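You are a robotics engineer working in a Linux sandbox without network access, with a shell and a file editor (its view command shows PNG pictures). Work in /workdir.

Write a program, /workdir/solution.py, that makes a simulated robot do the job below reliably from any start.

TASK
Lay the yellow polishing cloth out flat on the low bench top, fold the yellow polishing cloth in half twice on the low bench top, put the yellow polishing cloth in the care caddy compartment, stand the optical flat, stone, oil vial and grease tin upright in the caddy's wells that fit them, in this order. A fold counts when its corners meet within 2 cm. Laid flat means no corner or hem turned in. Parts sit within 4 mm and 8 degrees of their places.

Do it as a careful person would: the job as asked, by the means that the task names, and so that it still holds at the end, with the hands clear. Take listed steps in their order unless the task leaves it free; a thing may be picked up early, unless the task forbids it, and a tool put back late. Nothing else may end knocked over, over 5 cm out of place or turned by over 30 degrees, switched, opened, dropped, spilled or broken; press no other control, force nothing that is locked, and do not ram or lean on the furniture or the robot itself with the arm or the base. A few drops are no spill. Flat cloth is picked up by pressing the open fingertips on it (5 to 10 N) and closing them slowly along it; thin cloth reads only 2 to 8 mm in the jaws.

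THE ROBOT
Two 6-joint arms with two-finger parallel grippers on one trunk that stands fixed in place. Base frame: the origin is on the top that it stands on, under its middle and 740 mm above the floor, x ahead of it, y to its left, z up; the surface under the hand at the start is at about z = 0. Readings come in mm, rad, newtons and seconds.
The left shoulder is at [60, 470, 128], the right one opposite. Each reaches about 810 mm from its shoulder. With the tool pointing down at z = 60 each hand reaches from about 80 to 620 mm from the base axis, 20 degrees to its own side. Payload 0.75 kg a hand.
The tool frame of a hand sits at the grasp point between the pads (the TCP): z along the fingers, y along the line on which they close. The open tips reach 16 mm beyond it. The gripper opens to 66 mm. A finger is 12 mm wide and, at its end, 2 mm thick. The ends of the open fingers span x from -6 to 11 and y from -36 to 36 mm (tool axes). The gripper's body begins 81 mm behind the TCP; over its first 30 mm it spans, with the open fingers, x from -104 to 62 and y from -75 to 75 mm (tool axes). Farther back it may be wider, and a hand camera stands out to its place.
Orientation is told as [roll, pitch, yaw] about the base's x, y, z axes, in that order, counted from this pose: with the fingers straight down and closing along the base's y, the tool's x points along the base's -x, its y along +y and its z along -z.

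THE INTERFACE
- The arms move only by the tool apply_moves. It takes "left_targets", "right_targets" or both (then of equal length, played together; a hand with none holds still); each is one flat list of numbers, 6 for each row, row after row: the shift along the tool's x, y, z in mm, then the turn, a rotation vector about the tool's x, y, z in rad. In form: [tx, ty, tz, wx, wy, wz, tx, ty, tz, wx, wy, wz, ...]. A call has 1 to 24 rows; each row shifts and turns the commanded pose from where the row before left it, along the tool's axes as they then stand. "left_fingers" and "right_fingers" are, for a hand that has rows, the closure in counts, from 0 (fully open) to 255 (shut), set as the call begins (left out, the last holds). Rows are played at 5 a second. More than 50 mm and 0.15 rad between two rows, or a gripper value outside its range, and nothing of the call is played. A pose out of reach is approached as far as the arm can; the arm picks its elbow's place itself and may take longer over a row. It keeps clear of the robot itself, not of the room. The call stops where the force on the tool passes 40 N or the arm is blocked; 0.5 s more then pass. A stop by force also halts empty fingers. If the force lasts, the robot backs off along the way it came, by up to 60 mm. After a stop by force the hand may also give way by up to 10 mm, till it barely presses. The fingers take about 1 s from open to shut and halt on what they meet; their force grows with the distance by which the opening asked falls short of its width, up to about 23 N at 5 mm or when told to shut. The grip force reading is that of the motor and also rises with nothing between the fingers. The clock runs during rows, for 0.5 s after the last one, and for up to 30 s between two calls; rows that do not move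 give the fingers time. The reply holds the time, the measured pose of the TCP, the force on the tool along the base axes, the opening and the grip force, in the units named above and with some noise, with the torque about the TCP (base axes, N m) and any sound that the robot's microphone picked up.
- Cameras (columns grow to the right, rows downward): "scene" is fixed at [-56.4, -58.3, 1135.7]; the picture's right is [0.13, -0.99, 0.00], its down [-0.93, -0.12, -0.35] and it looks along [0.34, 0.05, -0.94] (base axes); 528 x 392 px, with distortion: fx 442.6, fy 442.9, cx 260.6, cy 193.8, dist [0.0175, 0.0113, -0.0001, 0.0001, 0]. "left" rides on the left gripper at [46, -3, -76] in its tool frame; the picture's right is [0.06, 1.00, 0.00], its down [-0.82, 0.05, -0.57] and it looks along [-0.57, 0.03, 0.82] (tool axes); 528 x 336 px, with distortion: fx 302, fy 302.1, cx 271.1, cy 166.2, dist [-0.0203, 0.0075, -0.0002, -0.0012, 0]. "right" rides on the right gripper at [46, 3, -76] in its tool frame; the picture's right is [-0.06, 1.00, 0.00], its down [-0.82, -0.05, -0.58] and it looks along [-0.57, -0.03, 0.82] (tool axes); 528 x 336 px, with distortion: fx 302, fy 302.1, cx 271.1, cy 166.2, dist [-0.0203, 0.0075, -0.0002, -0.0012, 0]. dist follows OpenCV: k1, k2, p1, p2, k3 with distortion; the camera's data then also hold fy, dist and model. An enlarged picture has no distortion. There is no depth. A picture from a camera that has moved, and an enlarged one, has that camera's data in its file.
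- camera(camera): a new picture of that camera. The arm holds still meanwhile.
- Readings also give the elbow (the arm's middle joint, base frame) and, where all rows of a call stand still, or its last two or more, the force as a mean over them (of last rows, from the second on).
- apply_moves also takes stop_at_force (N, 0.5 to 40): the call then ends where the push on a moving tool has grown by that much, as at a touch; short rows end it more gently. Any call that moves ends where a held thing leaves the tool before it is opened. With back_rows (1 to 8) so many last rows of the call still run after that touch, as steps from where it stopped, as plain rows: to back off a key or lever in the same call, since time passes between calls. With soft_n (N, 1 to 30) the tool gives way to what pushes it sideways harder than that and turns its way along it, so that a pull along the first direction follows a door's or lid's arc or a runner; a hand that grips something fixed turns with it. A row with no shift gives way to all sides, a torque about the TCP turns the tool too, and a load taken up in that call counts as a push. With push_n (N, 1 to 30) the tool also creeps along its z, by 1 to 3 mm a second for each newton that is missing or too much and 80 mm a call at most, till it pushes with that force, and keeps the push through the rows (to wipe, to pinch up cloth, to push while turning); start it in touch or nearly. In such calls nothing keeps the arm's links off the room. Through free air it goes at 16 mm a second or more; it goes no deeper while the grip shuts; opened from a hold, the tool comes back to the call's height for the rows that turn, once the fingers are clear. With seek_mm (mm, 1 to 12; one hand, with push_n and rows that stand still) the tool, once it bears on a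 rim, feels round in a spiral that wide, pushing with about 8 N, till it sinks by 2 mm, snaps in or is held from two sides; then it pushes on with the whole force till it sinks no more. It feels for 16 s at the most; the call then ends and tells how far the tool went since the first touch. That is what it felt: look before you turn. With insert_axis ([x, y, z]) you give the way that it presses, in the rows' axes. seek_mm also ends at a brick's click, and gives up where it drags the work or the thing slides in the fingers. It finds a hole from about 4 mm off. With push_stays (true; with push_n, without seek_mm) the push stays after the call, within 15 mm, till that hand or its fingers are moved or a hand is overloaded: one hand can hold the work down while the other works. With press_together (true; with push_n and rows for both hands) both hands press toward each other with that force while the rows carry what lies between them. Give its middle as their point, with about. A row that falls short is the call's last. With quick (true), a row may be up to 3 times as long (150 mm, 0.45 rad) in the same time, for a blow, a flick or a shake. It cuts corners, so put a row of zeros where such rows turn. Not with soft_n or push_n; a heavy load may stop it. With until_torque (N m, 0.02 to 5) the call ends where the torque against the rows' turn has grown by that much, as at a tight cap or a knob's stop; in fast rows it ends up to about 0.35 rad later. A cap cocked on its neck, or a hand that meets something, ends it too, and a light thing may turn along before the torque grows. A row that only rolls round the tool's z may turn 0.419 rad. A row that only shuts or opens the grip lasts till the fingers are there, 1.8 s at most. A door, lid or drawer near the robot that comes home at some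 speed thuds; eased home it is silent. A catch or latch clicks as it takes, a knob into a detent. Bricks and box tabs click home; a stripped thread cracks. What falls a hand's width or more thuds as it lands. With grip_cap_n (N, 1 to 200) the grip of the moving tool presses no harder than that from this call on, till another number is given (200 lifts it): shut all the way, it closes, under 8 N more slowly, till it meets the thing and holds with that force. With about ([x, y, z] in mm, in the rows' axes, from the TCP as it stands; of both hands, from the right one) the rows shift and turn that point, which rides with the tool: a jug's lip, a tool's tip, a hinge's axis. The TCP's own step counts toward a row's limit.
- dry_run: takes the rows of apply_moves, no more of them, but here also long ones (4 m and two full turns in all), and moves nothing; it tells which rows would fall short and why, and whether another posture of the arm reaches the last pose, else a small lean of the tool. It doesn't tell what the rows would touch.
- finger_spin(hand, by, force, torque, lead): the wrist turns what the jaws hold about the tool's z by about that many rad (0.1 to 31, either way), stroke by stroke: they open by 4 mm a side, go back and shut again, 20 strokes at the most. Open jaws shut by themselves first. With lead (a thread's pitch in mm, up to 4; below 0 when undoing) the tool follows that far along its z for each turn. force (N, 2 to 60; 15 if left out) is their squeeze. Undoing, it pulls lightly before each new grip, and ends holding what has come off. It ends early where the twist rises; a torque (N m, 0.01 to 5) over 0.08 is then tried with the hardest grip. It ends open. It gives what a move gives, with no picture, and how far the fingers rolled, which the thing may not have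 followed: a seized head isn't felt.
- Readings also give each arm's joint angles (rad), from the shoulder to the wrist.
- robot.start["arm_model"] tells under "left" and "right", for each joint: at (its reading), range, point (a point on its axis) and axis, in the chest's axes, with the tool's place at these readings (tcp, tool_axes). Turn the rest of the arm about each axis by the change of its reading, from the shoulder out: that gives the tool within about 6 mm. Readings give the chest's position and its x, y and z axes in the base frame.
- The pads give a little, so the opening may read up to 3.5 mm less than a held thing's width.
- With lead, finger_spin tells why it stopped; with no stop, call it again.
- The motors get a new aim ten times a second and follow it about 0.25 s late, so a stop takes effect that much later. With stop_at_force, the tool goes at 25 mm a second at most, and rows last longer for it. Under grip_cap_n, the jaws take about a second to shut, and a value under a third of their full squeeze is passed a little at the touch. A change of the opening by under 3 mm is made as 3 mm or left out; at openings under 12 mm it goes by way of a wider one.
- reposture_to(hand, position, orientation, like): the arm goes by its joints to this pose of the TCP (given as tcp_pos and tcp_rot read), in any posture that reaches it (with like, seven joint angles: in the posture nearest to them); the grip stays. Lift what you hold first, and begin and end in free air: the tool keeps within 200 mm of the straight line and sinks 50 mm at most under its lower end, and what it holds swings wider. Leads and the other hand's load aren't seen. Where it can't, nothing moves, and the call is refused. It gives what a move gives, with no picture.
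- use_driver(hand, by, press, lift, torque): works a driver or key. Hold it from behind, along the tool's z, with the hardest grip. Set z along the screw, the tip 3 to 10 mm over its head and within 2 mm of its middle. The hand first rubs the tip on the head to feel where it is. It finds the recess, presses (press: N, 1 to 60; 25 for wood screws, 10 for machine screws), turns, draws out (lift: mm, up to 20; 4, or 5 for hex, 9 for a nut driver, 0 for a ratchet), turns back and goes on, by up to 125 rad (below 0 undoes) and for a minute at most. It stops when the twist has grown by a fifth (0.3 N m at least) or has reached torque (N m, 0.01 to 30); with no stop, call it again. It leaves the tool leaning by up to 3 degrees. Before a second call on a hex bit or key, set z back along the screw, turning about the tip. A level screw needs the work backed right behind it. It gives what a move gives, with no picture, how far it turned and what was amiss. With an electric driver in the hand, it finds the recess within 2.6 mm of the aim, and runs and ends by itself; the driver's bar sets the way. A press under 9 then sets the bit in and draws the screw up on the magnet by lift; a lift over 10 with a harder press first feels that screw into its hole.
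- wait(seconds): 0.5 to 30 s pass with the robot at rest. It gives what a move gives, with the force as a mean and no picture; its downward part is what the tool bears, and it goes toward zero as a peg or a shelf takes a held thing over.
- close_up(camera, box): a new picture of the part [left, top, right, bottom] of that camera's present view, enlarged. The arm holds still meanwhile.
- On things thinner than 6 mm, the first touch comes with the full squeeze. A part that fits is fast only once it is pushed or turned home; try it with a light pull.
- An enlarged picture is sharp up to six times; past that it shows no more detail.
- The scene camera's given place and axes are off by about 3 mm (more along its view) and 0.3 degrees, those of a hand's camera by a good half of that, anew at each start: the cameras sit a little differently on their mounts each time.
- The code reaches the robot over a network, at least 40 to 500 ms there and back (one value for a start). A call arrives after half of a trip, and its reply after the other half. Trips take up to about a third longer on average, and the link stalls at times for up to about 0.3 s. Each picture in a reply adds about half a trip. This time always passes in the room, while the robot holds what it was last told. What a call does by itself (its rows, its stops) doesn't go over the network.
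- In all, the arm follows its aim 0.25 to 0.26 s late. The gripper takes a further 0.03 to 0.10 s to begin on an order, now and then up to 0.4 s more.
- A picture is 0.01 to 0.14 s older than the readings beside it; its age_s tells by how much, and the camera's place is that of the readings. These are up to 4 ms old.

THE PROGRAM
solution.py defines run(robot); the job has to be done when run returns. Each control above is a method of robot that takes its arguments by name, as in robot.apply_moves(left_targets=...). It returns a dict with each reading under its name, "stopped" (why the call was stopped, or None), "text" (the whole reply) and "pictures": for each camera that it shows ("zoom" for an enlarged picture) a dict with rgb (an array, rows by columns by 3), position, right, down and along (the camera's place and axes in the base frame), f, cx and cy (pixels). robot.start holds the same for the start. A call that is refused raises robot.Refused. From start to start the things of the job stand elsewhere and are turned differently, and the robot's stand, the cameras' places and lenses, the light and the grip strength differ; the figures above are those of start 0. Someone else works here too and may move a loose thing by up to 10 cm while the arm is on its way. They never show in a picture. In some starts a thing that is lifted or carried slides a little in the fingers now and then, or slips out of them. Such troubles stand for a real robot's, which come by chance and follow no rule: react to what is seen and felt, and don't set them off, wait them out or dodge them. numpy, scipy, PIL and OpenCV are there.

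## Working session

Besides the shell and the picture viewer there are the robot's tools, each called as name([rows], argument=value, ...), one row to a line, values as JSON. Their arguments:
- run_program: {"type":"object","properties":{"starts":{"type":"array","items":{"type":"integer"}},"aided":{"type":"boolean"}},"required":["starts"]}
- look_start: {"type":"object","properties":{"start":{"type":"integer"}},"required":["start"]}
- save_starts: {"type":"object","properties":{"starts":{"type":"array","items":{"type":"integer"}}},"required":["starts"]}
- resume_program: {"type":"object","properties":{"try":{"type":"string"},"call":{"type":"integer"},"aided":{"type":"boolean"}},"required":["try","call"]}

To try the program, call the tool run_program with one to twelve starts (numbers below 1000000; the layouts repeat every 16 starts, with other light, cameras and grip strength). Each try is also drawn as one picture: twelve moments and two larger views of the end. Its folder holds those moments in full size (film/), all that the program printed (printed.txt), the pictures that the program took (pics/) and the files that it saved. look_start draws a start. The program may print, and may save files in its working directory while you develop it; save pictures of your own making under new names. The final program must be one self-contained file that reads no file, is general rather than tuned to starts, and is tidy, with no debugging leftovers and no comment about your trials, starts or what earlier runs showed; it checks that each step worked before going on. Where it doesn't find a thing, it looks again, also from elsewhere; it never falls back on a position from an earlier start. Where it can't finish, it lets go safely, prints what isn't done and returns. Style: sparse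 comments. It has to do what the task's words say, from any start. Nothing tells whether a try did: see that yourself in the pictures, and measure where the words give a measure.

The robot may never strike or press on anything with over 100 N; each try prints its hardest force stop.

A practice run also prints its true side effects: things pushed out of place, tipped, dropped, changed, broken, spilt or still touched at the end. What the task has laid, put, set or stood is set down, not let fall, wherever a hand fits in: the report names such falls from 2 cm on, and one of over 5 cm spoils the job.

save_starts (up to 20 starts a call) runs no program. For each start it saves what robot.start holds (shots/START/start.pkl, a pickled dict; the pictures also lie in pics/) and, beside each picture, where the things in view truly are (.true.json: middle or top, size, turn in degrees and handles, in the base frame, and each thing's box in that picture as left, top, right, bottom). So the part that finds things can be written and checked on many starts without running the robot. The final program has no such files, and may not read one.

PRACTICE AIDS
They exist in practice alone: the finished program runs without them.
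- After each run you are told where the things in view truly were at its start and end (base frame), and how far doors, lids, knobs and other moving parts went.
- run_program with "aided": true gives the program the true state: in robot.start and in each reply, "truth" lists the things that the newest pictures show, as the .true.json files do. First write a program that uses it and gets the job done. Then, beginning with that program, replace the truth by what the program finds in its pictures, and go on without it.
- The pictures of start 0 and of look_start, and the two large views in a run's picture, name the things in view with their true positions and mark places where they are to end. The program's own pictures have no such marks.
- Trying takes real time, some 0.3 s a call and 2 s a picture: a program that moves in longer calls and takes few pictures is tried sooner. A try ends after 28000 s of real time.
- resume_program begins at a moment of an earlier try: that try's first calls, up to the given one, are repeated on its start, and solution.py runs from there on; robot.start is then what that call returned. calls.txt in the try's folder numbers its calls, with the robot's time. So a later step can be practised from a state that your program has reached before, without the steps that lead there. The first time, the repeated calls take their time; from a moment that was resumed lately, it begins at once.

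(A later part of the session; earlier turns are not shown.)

```bash
cd /workdir; cat src/50_parts.py
```

```text
# ---------------------------------------------------------------- standing the parts in their wells

STAGE = vec(275, 0)
HOVER = 55.0
LEANS = np.arange(-0.675, 0.91, 0.075)


def backed(T, by):
    return shifted(T, -by * T[:3, 2])


def is_upright(T):
    return T[2, 2] > 0.97


def grasps(name, T):
    """Poses that grip the part, each with the part's width there and a drawback."""
    half, axis = HALF[name], T[:3, 2]
    if name == "stone":
        lines = [(T[:3, k], 2 * half[k], 0.1 * k + abs(T[2, k])) for k in range(3) if abs(T[2, k]) < 0.6]
    elif is_upright(T):
        lines = [(heading(a), 2 * half[0], 0.0) for a in np.radians(np.arange(0, 180, 15))]
    else:
        lines = [(unit(np.cross(axis, UP)), 2 * half[0], 0.0)] if axis[2] > -0.97 else [(heading(a), 2 * half[0], 0.0) for a in range(3)]
        lines += [(axis, 2 * half[2], 1.0)] * int(abs(axis[2]) < 0.1 and name != "vial")
    for (line, width, drawback), side, lean in itertools.product(lines, (1, -1), LEANS[1::2] if is_upright(T) else LEANS):
        y, z = side * line, unit(line[2] * line - UP)
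        R = turn(-lean * y) @ np.column_stack([np.cross(y, z), y, z])
        if is_upright(T):
            tip = T[:3, 3] + UP * (max(20.0, half[2]) - half[2] + 6 * math.cos(lean)) + 6 * R[:, 2]
            yield tip_pose(tip, R), width, drawback + 0.5 * abs(lean)
            continue
        room = T[2, 3] - 3 - 5 * abs(R[2, 0]) - abs(line[2]) * (width / 2 + 8)
        deepest = min(8.0, (min(room, height_of(name, T[:3, :3]) - 3 - 5 * abs(R[2, 0]))) / -R[2, 2])
        for depth in (deepest, deepest - 6, deepest - 11):
            if depth > -4:
                yield tip_pose(T[:3, 3] + depth * R[:, 2], R), width, drawback + 0.5 * abs(lean) + 0.12 * (deepest - depth)


def hide(view, points):
    outline = cv2.convexHull(view.project(points).clip(-2000, 2000).round().astype(np.int32))
    view.hidden = view.hidden | (cv2.dilate(cv2.fillConvexPoly(np.zeros(view.hidden.shape, np.uint8), outline, 1), disc(5)) > 0)


def sight(name, view, T, reach, free):
    """Finds the part anew within reach of where it was; returns its pose and how well it fits."""
    layers = layers_of(name, [view])
    shifts = Grid((-reach, -reach), (reach + 1, reach + 1)).points().reshape(-1, 2) @ free[:2, :3]
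    T = shifted(T, shifts[(contrasts(name, layers, T, shifts, 1.5) - 0.004 * np.linalg.norm(shifts, axis=1)).argmax()])
    T = refine(name, layers, T, (3, 2, 1.5, 1), free)
    return T, contrast(name, layers, T)


class Parts:
    def __init__(self, bench):
        self.bench, self.rig = bench, bench.rig
        self.random, self.whim, self.holder, self.taken_from = np.random.default_rng(0), 0.0, None, None

    def zoom(self, P, half):
        return self.rig.zoom(np.vstack([level(rectangle(P[:2], half), z) for z in (0, 80)]))

    def viewpoints(self, P):
        """The hand that can look at this place from two sides, and its poses for that."""
        heights = self.bench.heights()
        for hand in sorted(HANDS, key=lambda h: norm((P - self.rig.arm[h].shoulder)[:2])):
            arm = self.rig.arm[hand]
            poses = [stretch_to(arm, at(P - 55 * heading(yaw), 112), pointing_down(yaw)) for yaw in np.radians(np.arange(0, 360, 15))]
            poses = [T for T in poses if ease(arm, [T]) > 0.04 and norm((T[:3, 3] - arm.shoulder)[:2]) > 195
                     and clearance(heights, T, FULL_OPEN) > 8]
            if poses:
                off = self.whim * self.random.normal()
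                return hand, [min(poses, key=lambda T: abs(arm.inverse(T)[0][5] - roll - off)) for roll in (-1.1, 1.1)]
        return None, []

    def find(self, name):
        """Looks for the part where it was and then everywhere, and fits its pose from three sides."""
        bench, rig = self.bench, self.rig
        bench.overview()
        last = bench.parts.pop(name, None)
        searches = [] if last is None else [lambda: [self.zoom(last[:3, 3], 70)],
                                            lambda: rig.tiles(last[:2, 3] - 150, last[:2, 3] + 150, 260)]
        for search in searches + [lambda: rig.tiles((40, -700), (660, 580), 300)]:
            for spot, view, T, _ in list(bench.spots(name, search())):
                hand, poses = self.viewpoints(spot)
                views = [view]
                for pose_ in poses:
                    rig.travel({hand: pose_}, 128, fingers={hand: FULL_OPEN})
                    views.append(rig.look(hand))
                for view in views:
                    view.floor = bench.sill(spot)
                T, quality = fit_part(name, views, spot, bench.floors(spot))
                log(" found", name, T[:3, 3], T[:3, 2].round(2).tolist(), round(quality, 2), [v.fixed for v in views[1:]])
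                dbg_part(rig, name, views, T)
                if quality > 0.5:
                    bench.parts[name] = self.top_up(name, T, views)
                    return bench.parts[name]
            bench.overview()
        raise Failed("the %s is not to be seen" % name)

    def top_up(self, name, T, views):
        """Settles which end is the top, for parts whose outline does not tell."""
        if name in ("flat", "stone"):
            board = self.bench.board
            away = 0.0 if board is None else unit(at(board[:3, :3] @ (apply(inv(board), T[:3, 3]) / BOARD_HALF ** 2), 0)) @ T[:3, 2]
            glass = glass_up(views, T) if name == "flat" else 0.0
            log("  top", round(glass, 3), round(away, 2))
            if 100 * glass + 2 * T[2, 2] + 0.5 * away < 0:
                return T @ pose(0, turn([0, math.pi, 0]))
        return T

    def rating(self, hand, T, width, heights):
        """How well the hand gets to this grip, or None if it does not."""
        arm, hover = self.rig.arm[hand], backed(T, HOVER)
        comfort = ease(arm, [T, hover, shifted(T, 60 * UP)])
        if comfort <= 0:
            return None
        gap = min(clearance(heights, T, min(width + 16, FULL_OPEN)), clearance(heights, hover, FULL_OPEN) + 3)
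        if gap > 1:
            return 5 * comfort + min(gap, 14) / 14 - 0.1 * abs(arm.inverse(T)[0][5]) + self.whim * self.random.random()

    def best_move(self, name, goals, heights, steady=False):
        """The hand, grip, width and goal with which the part is best taken and set down."""
        T, around, picks, best = self.bench.parts[name], self.bench.heights(name), [], (-np.inf,)
        for hand, (grip, width, drawback) in itertools.product(HANDS, list(grasps(name, T))):
            tilted = [(goal @ inv(T) @ grip)[2, :3] for goal in goals[:1]]
            if not goals or abs(tilted[0][1]) > 0.2 or tilted[0][2] > (-0.9 if steady else -0.55):
                continue
            rating = self.rating(hand, grip, width, around)
            if rating is not None:
                picks.append((rating - drawback, hand, grip, width))
        for score, hand, grip, width in sorted(picks, key=lambda pick: -pick[0])[:24]:
            for goal in goals:
                place = goal @ inv(T) @ grip
                rating = self.rating(hand, place, width - 6, heights)
                if rating is not None and score + rating - 0.5 * math.acos(min(1.0, -place[2, 2])) > best[0]:
                    best = (score + rating - 0.5 * math.acos(min(1.0, -place[2, 2])), hand, grip, width, goal)
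        return best[1:]

    def plan_seating(self, name):
        if not is_upright(self.bench.parts[name]):
            return None
        yaws = np.radians(np.arange(0, 360, 180 if name == "stone" else 15))
        return self.best_move(name, [self.bench.well(name, yaw) for yaw in yaws], self.bench.heights(name, "caddy"), True)

    def handy(self, name, T):
        """Whether the part stands, or lies so that a hand can take it at the slant needed to stand it up."""
        slanted = [grip for grip, _, _ in grasps(name, T) if -0.8 < grip[:3, 2] @ T[:3, 2] < -0.72]
        return is_upright(T) or any(ease(arm, [grip, backed(grip, HOVER)]) > 0.1 for arm in self.rig.arm.values() for grip in slanted)

    def plan_staging(self, name):
        """A move to the free middle of the bench that stands the part up, or else lays it there more handily."""
        T, P = self.bench.parts[name], MAP.points()
        score = np.minimum(self.bench.room(name), 130) - 0.4 * np.linalg.norm(P - STAGE - 60 * self.whim * self.random.normal(size=2), axis=2)
        spot = P[np.unravel_index(score.argmax(), score.shape)]
        tilt = math.acos(np.clip(T[2, 2], -1, 1))
        across = T[:3, 1] if tilt > 2.9 else unit(np.cross(T[:3, 2], UP))
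        for by in (tilt, 0.0) if tilt < 1.85 else (tilt - math.pi / 2, 0.0):
            R = turn(across * by) @ T[:3, :3]
            goals = [pose(at(spot, height_of(name, R)), turn(yaw * UP) @ R) for yaw in np.radians(np.arange(0, 360, 20))]
            plan = self.best_move(name, [goal for goal in goals if self.handy(name, goal)], self.bench.heights(name))
            if plan:
                return plan
        raise Failed("the %s cannot be gripped where it is" % name)

    def holds(self, hand, width):
        return abs(self.rig.width(hand) - width + 1.5) < 4.5

    def take(self, name, hand, grip, width):
        """Grips the part; returns where it sits in the hand, or None if it was not where it had been seen."""
        rig, T = self.rig, self.bench.parts[name]
        rig.park(other(hand))
        rig.travel({hand: backed(grip, HOVER)}, 140, fingers={hand: FULL_OPEN})
        view = rig.look(hand)
        view.floor = self.bench.sill(T[:3, 3])
        seen, quality = sight(name, view, T, 8, SLIDE)
        log("  hover", seen[:3, 3] - T[:3, 3], round(math.degrees(norm(turn_of(seen[:3, :3] @ T[:3, :3].T)))), round(quality, 2), view.fixed)
        dbg_part(rig, name, [view], seen)
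        if quality < 0.45:
            return None
        grip = seen @ inv(T) @ grip
        opening = min(width + 16, FULL_OPEN)
        if not rig.lower({hand: grip}, (36, 18, 7, 0), -grip[:3, 2], fingers={hand: opening}):
            rig.grip({hand: 0}, 5)
            log("  grip", rig.width(hand), width, rig.where(hand)[:3, 3] - grip[:3, 3])
            if self.holds(hand, width):
                self.holder, held = hand, inv(rig.where(hand)) @ seen
                held[1, 3] = 0.0
                return self.in_hand(name, hand, held, SLIDE, 0.0)
        self.release(hand, opening)
        return None

    def release(self, hand, opening):
        rig, self.holder = self.rig, None
        rig.grip({hand: min(opening, FULL_OPEN)}, 3)
        rig.follow({hand: [rig.within_reach(hand, shifted(backed(rig.where(hand), HOVER), 12 * UP))]}, 14)

    def abandon(self):
        """Lets a part that is still held down till it rests, and lets go."""
        hand = self.holder
        if hand:
            for _ in range(3):
                self.rig.press({hand: [None] * 24}, 4)
            self.release(hand, FULL_OPEN)

    def carry(self, name, hand, held, goal):
        """Brings the part to the goal, as low as the things on the way allow."""
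        rig, heights, hull = self.rig, self.bench.heights(name), apply(held, hull_of(name))
        end = goal @ inv(held)
        for height in np.arange(max(rig.where(hand)[2, 3] + 20, end[2, 3]), 200, 12):
            way = rig.route({hand: end}, height)[hand][:-1]
            marks = [between(A, B, s) for A, B in zip(way, way[1:]) for s in (0, 0.25, 0.5, 0.75)]
            if all(clearance(heights, T, rig.width(hand)) > 7 and gap_over(heights, apply(T, hull), 12) > 7
                   and apply(T, hull)[:, 2].min() > 10 for T in marks):
                break
        log("  carry", height)
        rig.follow({hand: way[:1]}, 14)
        try:
            rig.travel({hand: end}, height, 28)
        except Failed:
            if rig.width(hand) > 8:
                raise

    def in_hand(self, name, hand, held, free, gain):
        """Where the part sits in the hand: as before, unless the camera shows a place that fits better by gain."""
        view = self.rig.look(hand)
        T = self.rig.where(hand)
        before = contrast(name, layers_of(name, [view]), T @ held)
        seen, quality = sight(name, view, T @ held, 8 if gain else 2, free)
        D = inv(T) @ seen
        log("  held", (D - held)[:3, 3], round(math.degrees(norm(turn_of(D[:3, :3] @ held[:3, :3].T))), 1), round(before, 2), round(quality, 2), view.fixed, self.rig.width(hand))
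        dbg_part(self.rig, name, [view], seen)
        return inv(T) @ seen if quality > max(0.55 + gain, before + gain) else held

    def set_down(self, name, hand, held, width, goal):
        rig = self.rig
        self.carry(name, hand, held, shifted(goal, 22 * UP))
        holding = self.holds(hand, width)
        if holding:
            x, y, z = rig.where(hand)[:3, :3].T
            held = self.in_hand(name, hand, held, np.array([[*x, 0, 0, 0], [*z, 0, 0, 0], [0, 0, 0, *y]]), 0.15)
            rig.lower({hand: goal @ inv(held)}, (12, 4, 0, -1))
            log("  down", (rig.where(hand) @ held - goal)[:3, 3])
        self.bench.parts[name] = goal
        self.release(hand, width + 20)
        return holding

    def sink(self, hand, T):
        """Lets the hand down to the pose, feeling for the well if the part bears on its rim."""
        rig, down = self.rig, (-T[2, :3]).tolist()
        above = lambda: (rig.where(hand) - T)[2, 3]
        for _ in range(3):
            before = above()
            rig.play({hand: [None] * 10}, push_n=4, insert_axis=down)
            log("  pushed", (rig.where(hand) - T)[:3, 3])
            if above() < 2 or above() > before - 2:
                break
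        if above() > 4:
            rig.play({hand: [None] * 5}, push_n=8, seek_mm=4, insert_axis=down)
            log("  sought", (rig.where(hand) - T)[:3, 3], rig.state["stopped"])
        return above() < 8

    def insert(self, name, hand, held, width, goal):
        """Puts the part in its well, which it finds from the hand; returns whether it went down to the floor."""
        rig, bench, depth = self.rig, self.bench, CADDY_TOP - CADDY_FLOOR
        self.carry(name, hand, held, shifted(goal, (depth + 20) * UP))
        if not self.holds(hand, width):
            self.release(hand, FULL_OPEN)
            return False
        view = rig.look(hand)
        for other_name, T in {**bench.parts, name: rig.where(hand) @ held}.items():
            if norm(T[:3, 3] - goal[:3, 3]) < 200:
                hide(view, apply(T, hull_of(other_name)))
        caddy, share, _ = fit_caddy([view], bench.caddy, bench.filled, (5, 3, 2, 1.2))
        seen = caddy @ inv(bench.caddy) @ goal
        log("  well", (seen - goal)[:3, 3], round(math.degrees(yaw_of(caddy) - yaw_of(bench.caddy)), 1), round(share, 2))
        dbg_caddy(view, caddy)
        if share > 0.25 and norm((seen - goal)[:3, 3]) < 9:
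            T = seen @ inv(held)
            rig.lower({hand: T}, (depth + 12, depth + 7, depth + 3))
            log("  above", (rig.where(hand) - T)[:3, 3])
            if self.sink(hand, T) and self.holds(hand, width):
                bench.parts[name] = goal
                self.release(hand, width + 8)
                return True
        rig.follow({hand: [rig.within_reach(hand, shifted(rig.where(hand), 40 * UP))]}, 14)
        self.set_down(name, hand, held, width, self.taken_from)
        return False

    def seated(self, name):
        """Whether the scene camera shows the part upright on its well's floor."""
        well = self.bench.well(name)
        view = self.zoom(well[:3, 3], 50)
        view.floor = CADDY_TOP + 2
        T, quality = sight(name, view, well, 6, SLIDE)
        log(" seated", name, (T - well)[:3, 3], round(quality, 2))
        return quality > (0.15 if name == "flat" else 0.4) and norm((T - well)[:3, 3]) < 4.5

    def seat(self, name):
        bench, staged = self.bench, False
        for attempt in range(9):
            self.whim = min(0.2 * max(attempt - 2, 0), 0.8)
            if not staged:
                T = self.find(name)
                if is_upright(T) and norm((T - bench.well(name))[:3, 3] * (1, 1, 0.5)) < 4:
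                    return bench.filled.append(name)
            plan = self.plan_seating(name)
            if plan:
                bench.find_caddy()
                plan = self.plan_seating(name)
            hand, grip, width, goal = plan or self.plan_staging(name)
            log(" move", name, hand, bool(plan), tip_of(grip), grip[:3, 2].round(2).tolist(), goal[:3, 3], "t", self.rig.state["time_s"])
            self.taken_from, staged = bench.parts[name], False
            held = self.take(name, hand, grip, width)
            if held is None:
                continue
            if not plan:
                staged = self.set_down(name, hand, held, width, goal) and is_upright(goal)
            elif self.insert(name, hand, held, width, goal):
                bench.find_caddy()
                if self.seated(name):
                    return bench.filled.append(name)
        raise Failed("the %s is not in its well" % name)
```

```bash
cd /workdir; cat exp/dbg.py exp/e57.py exp/e58.py; cat dev/steps.sh; nproc
```

```text
import pickle, time
np.set_printoptions(precision=1, suppress=True, linewidth=200)
_log = open('log.txt', 'a')
def log(*a):
    print(*a, file=_log, flush=True)
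def truth(rig):
    return {t['name'].split()[-1]: t for t in rig.state.get('truth', [])}
def dump(name, obj):
    pickle.dump(obj, open(name + '.pkl', 'wb'))
def save(name, view):
    cv2.imwrite(name + '.png', (view.rgb if hasattr(view, 'rgb') else view)[..., ::-1])
def corners(rig):
    return np.array(truth(rig)['cloth']['own_corners'])
def box(c, a, b=None, zs=(0,)):
    b = a if b is None else b
    return np.array([[c[0] + i * a, c[1] + j * b, z] for i in (-1, 1) for j in (-1, 1) for z in zs])
def show(cloth, name):
    rig = cloth.rig; sh = cloth.outline
    g = Grid(sh.mid - 240, sh.mid + 240, 1.0)
    im = g.warp(sh.view, sh.view.rgb, 2)
    for t in sh.tips():
        c = tuple(g.to_cell(t['at']).astype(int).tolist()); cv2.circle(im, c, 5, (255, 0, 0), 1)
    if truth(rig):
        C = corners(rig)
        for k, c in enumerate(C): cv2.drawMarker(im, tuple(g.to_cell(c).astype(int).tolist()), (0, 0, 255), cv2.MARKER_CROSS, 9, 2)
        log(name, C.astype(int).tolist(), 'sides', np.linalg.norm(C - np.roll(C, -1, 0), axis=1), truth(rig)['cloth']['lies_open'], 'top', truth(rig)['cloth']['top_z'])
    log(name, 'area', round(sh.area), 't', rig.state['time_s'], 'call', rig.calls)
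    save(name, im[::-1, ::-1])
    dump(name, (sh.view.__dict__, rig.white, truth(rig)))
_call = Rig.call
def _counted(self, name, **a):
    self.calls = getattr(self, 'calls', 0) + 1
    r = _call(self, name, **a)
    if r.get('stopped'): log('    STOP', self.calls, r['stopped'], [self.width(h) for h in HANDS])
    return r
Rig.call = _counted
def true_left_limit(rig):
    T = truth(rig); b = T['board']
    ys = [apply(flat_pose(*b['centre'][:2], math.radians(b['yaw'])), level(rectangle((0, 0), vec(130, 40))))[:, 1].min()]
    ys += [T[n]['centre'][1] - 38 for n in ('flat', 'stone', 'vial', 'tin') if n in T]
    return min(170, min(ys) - 15)
_play = Rig.play
def _checked(self, paths, fingers=None, **o):
    s = _play(self, paths, fingers, **o)
    for h, p in paths.items():
        if p[-1] is not None and not s and norm(p[-1][:3, 3] - self.where(h)[:3, 3]) > 30:
            log('SHORT', h, p[-1][:3, 3], self.where(h)[:3, 3], 'call', self.calls, [l for l in self.state['text'].split('\n') if not l.startswith(('left', 'right', 'chest', 'time', 'truth'))][:3])
    return s
Rig.play = _checked
def variant():
    L=eval(open('/workdir/exp/var.txt').read())
    if isinstance(L,dict): return L
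    k=int(open('/workdir/exp/count.txt').read()); open('/workdir/exp/count.txt','w').write(str(k+1))
    V={**L[0],**L[k%len(L)]}; log(V); return V
def rect(cloth,name):
    sh=cloth.look(); show(cloth,name)
    r=cv2.minAreaRect(sh.points.astype(np.float32)); log('rect',np.r_[r[0],r[1],r[2]]); return r
def st(rig,name):
    rig.picture('scene'); log('  ',name,corners(rig).astype(int).tolist(),[rig.width(h) for h in HANDS],[tip_of(rig.where(h)).round().astype(int).tolist() for h in HANDS])

def dump_cal(rig):
    dump('cal', ((rig.speckles.map.astype(np.float16), rig.speckles.known), {h: (rig.arm[h].fit, rig.arm[h].doubt) for h in HANDS}, rig.scene.__dict__, rig.mount_error, rig.scene_scale))
def restore(rig, run):
    c = pickle.load(open('/workdir/runs/%s/cal.pkl' % run, 'rb')); (m, k), fits, scene = c[:3]
    rig.speckles = Speckles([], Grid((0, -560), (680, 600))); rig.speckles.map, rig.speckles.known = m.astype(np.float32), k
    for h in HANDS: rig.arm[h].fit, rig.arm[h].doubt = fits[h]
    rig.scene.__dict__.update(scene); rig.white = rig.scene.white = white_of(rig.scene)
    if len(c) > 4: rig.scene_scale = c[4]
    if len(c) > 3: rig.mount_error = c[3]
    else:
        for h,x in (('left',vec(1.0,2.0,0.4)),('right',vec(-0.3,-0.6,-0.6))):
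            rig.mount_error[h]=x; rig.arm[h].fit[12:15]+=x/1.5

_n = [0]
def dbg_low(view, rays):
    im = view.rgb.copy()
    for r in rays: cv2.circle(im, tuple(view.project(r[1]).astype(int).tolist()), 5, (255, 0, 0), 1)
    _n[0] += 1; save('low%02d' % _n[0], im[::-1, ::-1])

def dbg_zoom(rig, name, mid, half):
    v = rig.zoom(level(vec(*mid) + rectangle((0, 0), half))); save(name, v); dump(name, (v.__dict__, rig.white, truth(rig)))

_pn = [0]
def dbg_part(rig, name, views, T):
    _pn[0] += 1; ims = []
    for v in views:
        im = v.rgb.copy()
        for b in BANDS[name]:
            P, D = rim_of(name, b, apply(inv(T), v.eye))
            for q in v.project(apply(T, P)):
                if abs(q).max() < 5000: cv2.circle(im, (int(q[0] + .5), int(q[1] + .5)), 1, (255, 0, 255), -1)
        ims.append(cv2.resize(im, (528, 336)))
    save('p%02d' % _pn[0], np.hstack(ims)); dump('p%02d' % _pn[0], (name, [v.__dict__ for v in views], T, truth(rig)))
    t = truth(rig).get(name)
    if t: log('    truth', t['centre'], t['yaw'], t['tilt'], 'p%02d' % _pn[0])
def dbg_caddy(v, T):
    im = v.rgb.copy(); im[v.hidden] //= 2
    for o in [rectangle(TRAY_MID, TRAY_HALF)] + [well_outline(n) for n in WELLS]:
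        for q in v.project(apply(T, level(along_outline(o, 4.0, 2.0)[0], CADDY_TOP))):
            if abs(q).max() < 5000: cv2.circle(im, (int(q[0] + .5), int(q[1] + .5)), 1, (0, 255, 255), -1)
    save('w%02d' % _pn[0], im); dump('w%02d' % _pn[0], (v.__dict__, T))

job = run
def run(robot):
    import traceback
    try: main(robot)
    except Exception as e:
        log('CRASH', traceback.format_exc()); print('CRASH', e)

_cn = [0]
def dbg_state(cloth, Q, gaps, sides, short):
    show(cloth, 'c%02d' % _cn[0]); _cn[0] += 1; log('   quad', sides, gaps, short)

def snap(rig, name, mid, half):
    v = rig.zoom(level(vec(*mid) + rectangle((0, 0), half))); dump(name, (v.__dict__, rig.white, truth(rig), {h: rig.where(h) for h in HANDS})); return v

def spread_of(C):
    return max(norm(a[:2] - b[:2]) for a in C for b in C)

def setup(robot, RUN):
    rig = Rig(robot); restore(rig, RUN); bench = Bench(rig)
    bench.home, bench.caddy, bench.board, bench.parts, y = pickle.load(open('/workdir/runs/%s/bench.pkl' % RUN, 'rb'))
    return rig, bench, Cloth(bench)

REC = []
def st(rig, name):
    if not truth(rig): return
    rig.picture('scene'); C = corners(rig)
    if name == 'flat':
        REC[:] = np.argsort([bearing(c[:2] - C[:, :2].mean(0)) for c in C])[[3, 2, 1, 0]]
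    if not REC: return
    C = C[REC]; f = lambda a: '(' + ','.join('%d' % round(x) for x in a) + ')'
    if name == 'flat': log(' FOLD flat e %.1f' % ((norm(C[1] - C[3]) - norm(C[0] - C[2])) / 2 ** .5), 'z', C[:, 2], 'call', rig.calls)
    elif name in ('hung', 'ramp', 'laid', 'left'): log('  ', name, 'L2-L1', f(C[1] - C[0]), 'L3-L4', f(C[2] - C[3]), 'L1', f(C[0]), 'L4', f(C[3]), *[f(tip_of(rig.where(h))) for h in HANDS])
_fn = [0]
def dbg_strip(cloth, strip, lower, end):
    _fn[0] += 1; dump('s%d' % _fn[0], (strip.view.__dict__, cloth.rig.white, truth(cloth.rig)))
    log(' STRIP', _fn[0], 'est %.1f' % farthest(lower, lower), 'corner', lower[0] - end[:2])
def dbg_fold(cloth, tips, size, z):
    nm = ('g%d' if z else 'f%d') % _fn[0]; dump(nm, (cloth.outline.view.__dict__, cloth.rig.white, truth(cloth.rig)))
    s = ''
    if truth(cloth.rig) and REC:
        C = corners(cloth.rig)[REC]; f = lambda a: '(' + ','.join('%d' % round(x) for x in a) + ')'
        R = turn([0, 0, math.pi / 4 - bearing(C.mean(0)[:2] - cloth.outline.mid)]) if z else np.eye(3)
        s = '%.1f rel L4: ' % spread_of(C) + ' '.join(f(R @ (c - C[3])) for c in C[:3])
    log(' STOWED' if z else ' FOLDED', _fn[0], 'est %.1f' % farthest(tips, tips), 'true', s, np.round(size), 'call', cloth.rig.calls, 't', cloth.rig.state['time_s'])
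def dbg_curl(cloth, view):
    dump('h%d' % _fn[0], (view.__dict__, cloth.top_corner, cloth.outline.view.eye, truth(cloth.rig)))
    try: log(' CURL %.1f' % cloth.curl(view), view.fixed, corners(cloth.rig)[:, 2] if truth(cloth.rig) else '')
    except Exception as e: log(' CURL failed', e)
def dbg_trouble():
    import traceback
    log('FAILED', traceback.format_exc())
def dbg_done(rig, name):
    log('DONE', name, rig.calls, rig.state['time_s'])
class TimeUp(Exception): pass
_state = dbg_state
def dbg_state(cloth, *a):
    if not _cn[0]:
        dump_cal(cloth.rig); b = cloth.bench; dump('bench', (b.home, b.caddy, b.board, b.parts, cloth.y))
    _state(cloth, *a)
    if cloth.rig.state['time_s'] > 1700: raise TimeUp

def main(robot):
    try: job(robot)
    except TimeUp: log('TIMEUP'); print('time up')
import re
def begin(robot, V):
    rig, bench, cloth = setup(robot, V['run'])
    txt = open('/workdir/runs/%s/log.txt' % V['run']).read(); k = V.get('k', 1)
    ends = re.findall(r'   laid .* \(([-\d,]+)\) \(([-\d,]+)\)\n   left', txt)
    m = re.findall(r'left L2-L1 \(([-\d,]+)\) L3-L4 \(([-\d,]+)\) L1 \(([-\d,]+)\) L4 \(([-\d,]+)\)', txt)[k - 1]
    a, b, L1, L4 = [np.array(eval(x), float) for x in m]
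    S = corners(rig); REC[:] = [np.linalg.norm(S - p, axis=1).argmin() for p in (L1, L1 + a, L4 + b, L4)]
    end = np.array(eval(ends[k - 1][0]), float); n = [0]
    def P(name):
        v = rig.zoom(level(rectangle(end[:2] + (70, -60), 135))); n[0] += 1
        dump('r%02d' % n[0], (v.__dict__, rig.white, truth(rig), end, rig.where('right'), list(REC)))
        C = corners(rig)[REC] - at(end, 0); f = lambda a: '(' + ','.join('%3d' % round(x) for x in a) + ')'
        log('%-8s' % name, n[0], 'hand', f(tip_of(rig.where('right')) - at(end, 0)), *[f(c) for c in C], '%.0f' % spread_of(C), rig.width('right'))
    return rig, cloth, end, P
def arc(rig, start, end, table):
    mid, out, way = at(start + end, 24) / 2, at(start - end, 0) / 2, []
    for a, rise, slack in table:
        a, rise = bearing(out) + math.radians(a), math.radians(rise)
        tip = mid + (norm(out) - slack) * (math.cos(rise) * heading(a) + math.sin(rise) * UP)
        way.append(stretch_to(rig.arm["right"], tip, leaning(a, 0)))
    return way
def main(robot):
    V = variant(); rig, cloth, end, P = begin(robot, V)
    start = tip_of(rig.where('right')); go = lambda w, s=15: rig.follow({'right': w}, s)
    way = arc(rig, start, end + vec(1, 6, 0), ROLL)
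    go(way[:7]); P('120')
    go(way[7:10]); P('163')
    last = way[-1]
    go([shifted(way[10], (5, 0, 0)), shifted(last, (22, -2, 8)), shifted(last, (20, 0, 0))]); P('x20')
    for x in (14, 8, 2, -4, -10):
        go([shifted(last, (x, 0, 0))], 6); P('x%d' % x)
    go(way[6:-1][::-1]); P('un120')
    go(way[7:]); go(way[-1:], 10); P('re')
    go(way[:-1][::-1] + [stretch_to(rig.arm['right'], start, leaning(-math.pi / 2, 0))]); P('un0')
    go(way); go(way[-1:], 10); P('re')
#!/bin/bash
for d in $(ls -d /workdir/runs/$1_start* | sort -V); do echo -n "${d##*start}: "; cat $d/log.txt | awk '/^c[0-9][0-9] area/{printf "%.2f ", $3/97969} /^ pair.*True/{printf "S "} /^ lift/{printf "L"} /caught/{printf "c%s ", $2} /hand over/{printf "H "} /pinch.* 0\.0\)/{printf "p0 "} /STOP/{printf "STOP "} /^ smooth/{printf "sm "} /^ comb/{printf "comb%s ", $2} /^ turn over/{printf "TURN%s ", $3} /tauten/{printf "t "} /^ FOLD /{printf "FOLD "} /^ STRIP/{printf "s%s ", $4} /^ FOLDED/{printf "[%s/%s] ", $4, $6} /^ STOWED/{printf "{%s/%s t=%s} ", $4, $6, $NF} /inside/{printf "in%d ", $2} /^DONE/{printf "%s@%d ", $2, $4} /^FAILED/{printf "F "}'; echo; done
2
```

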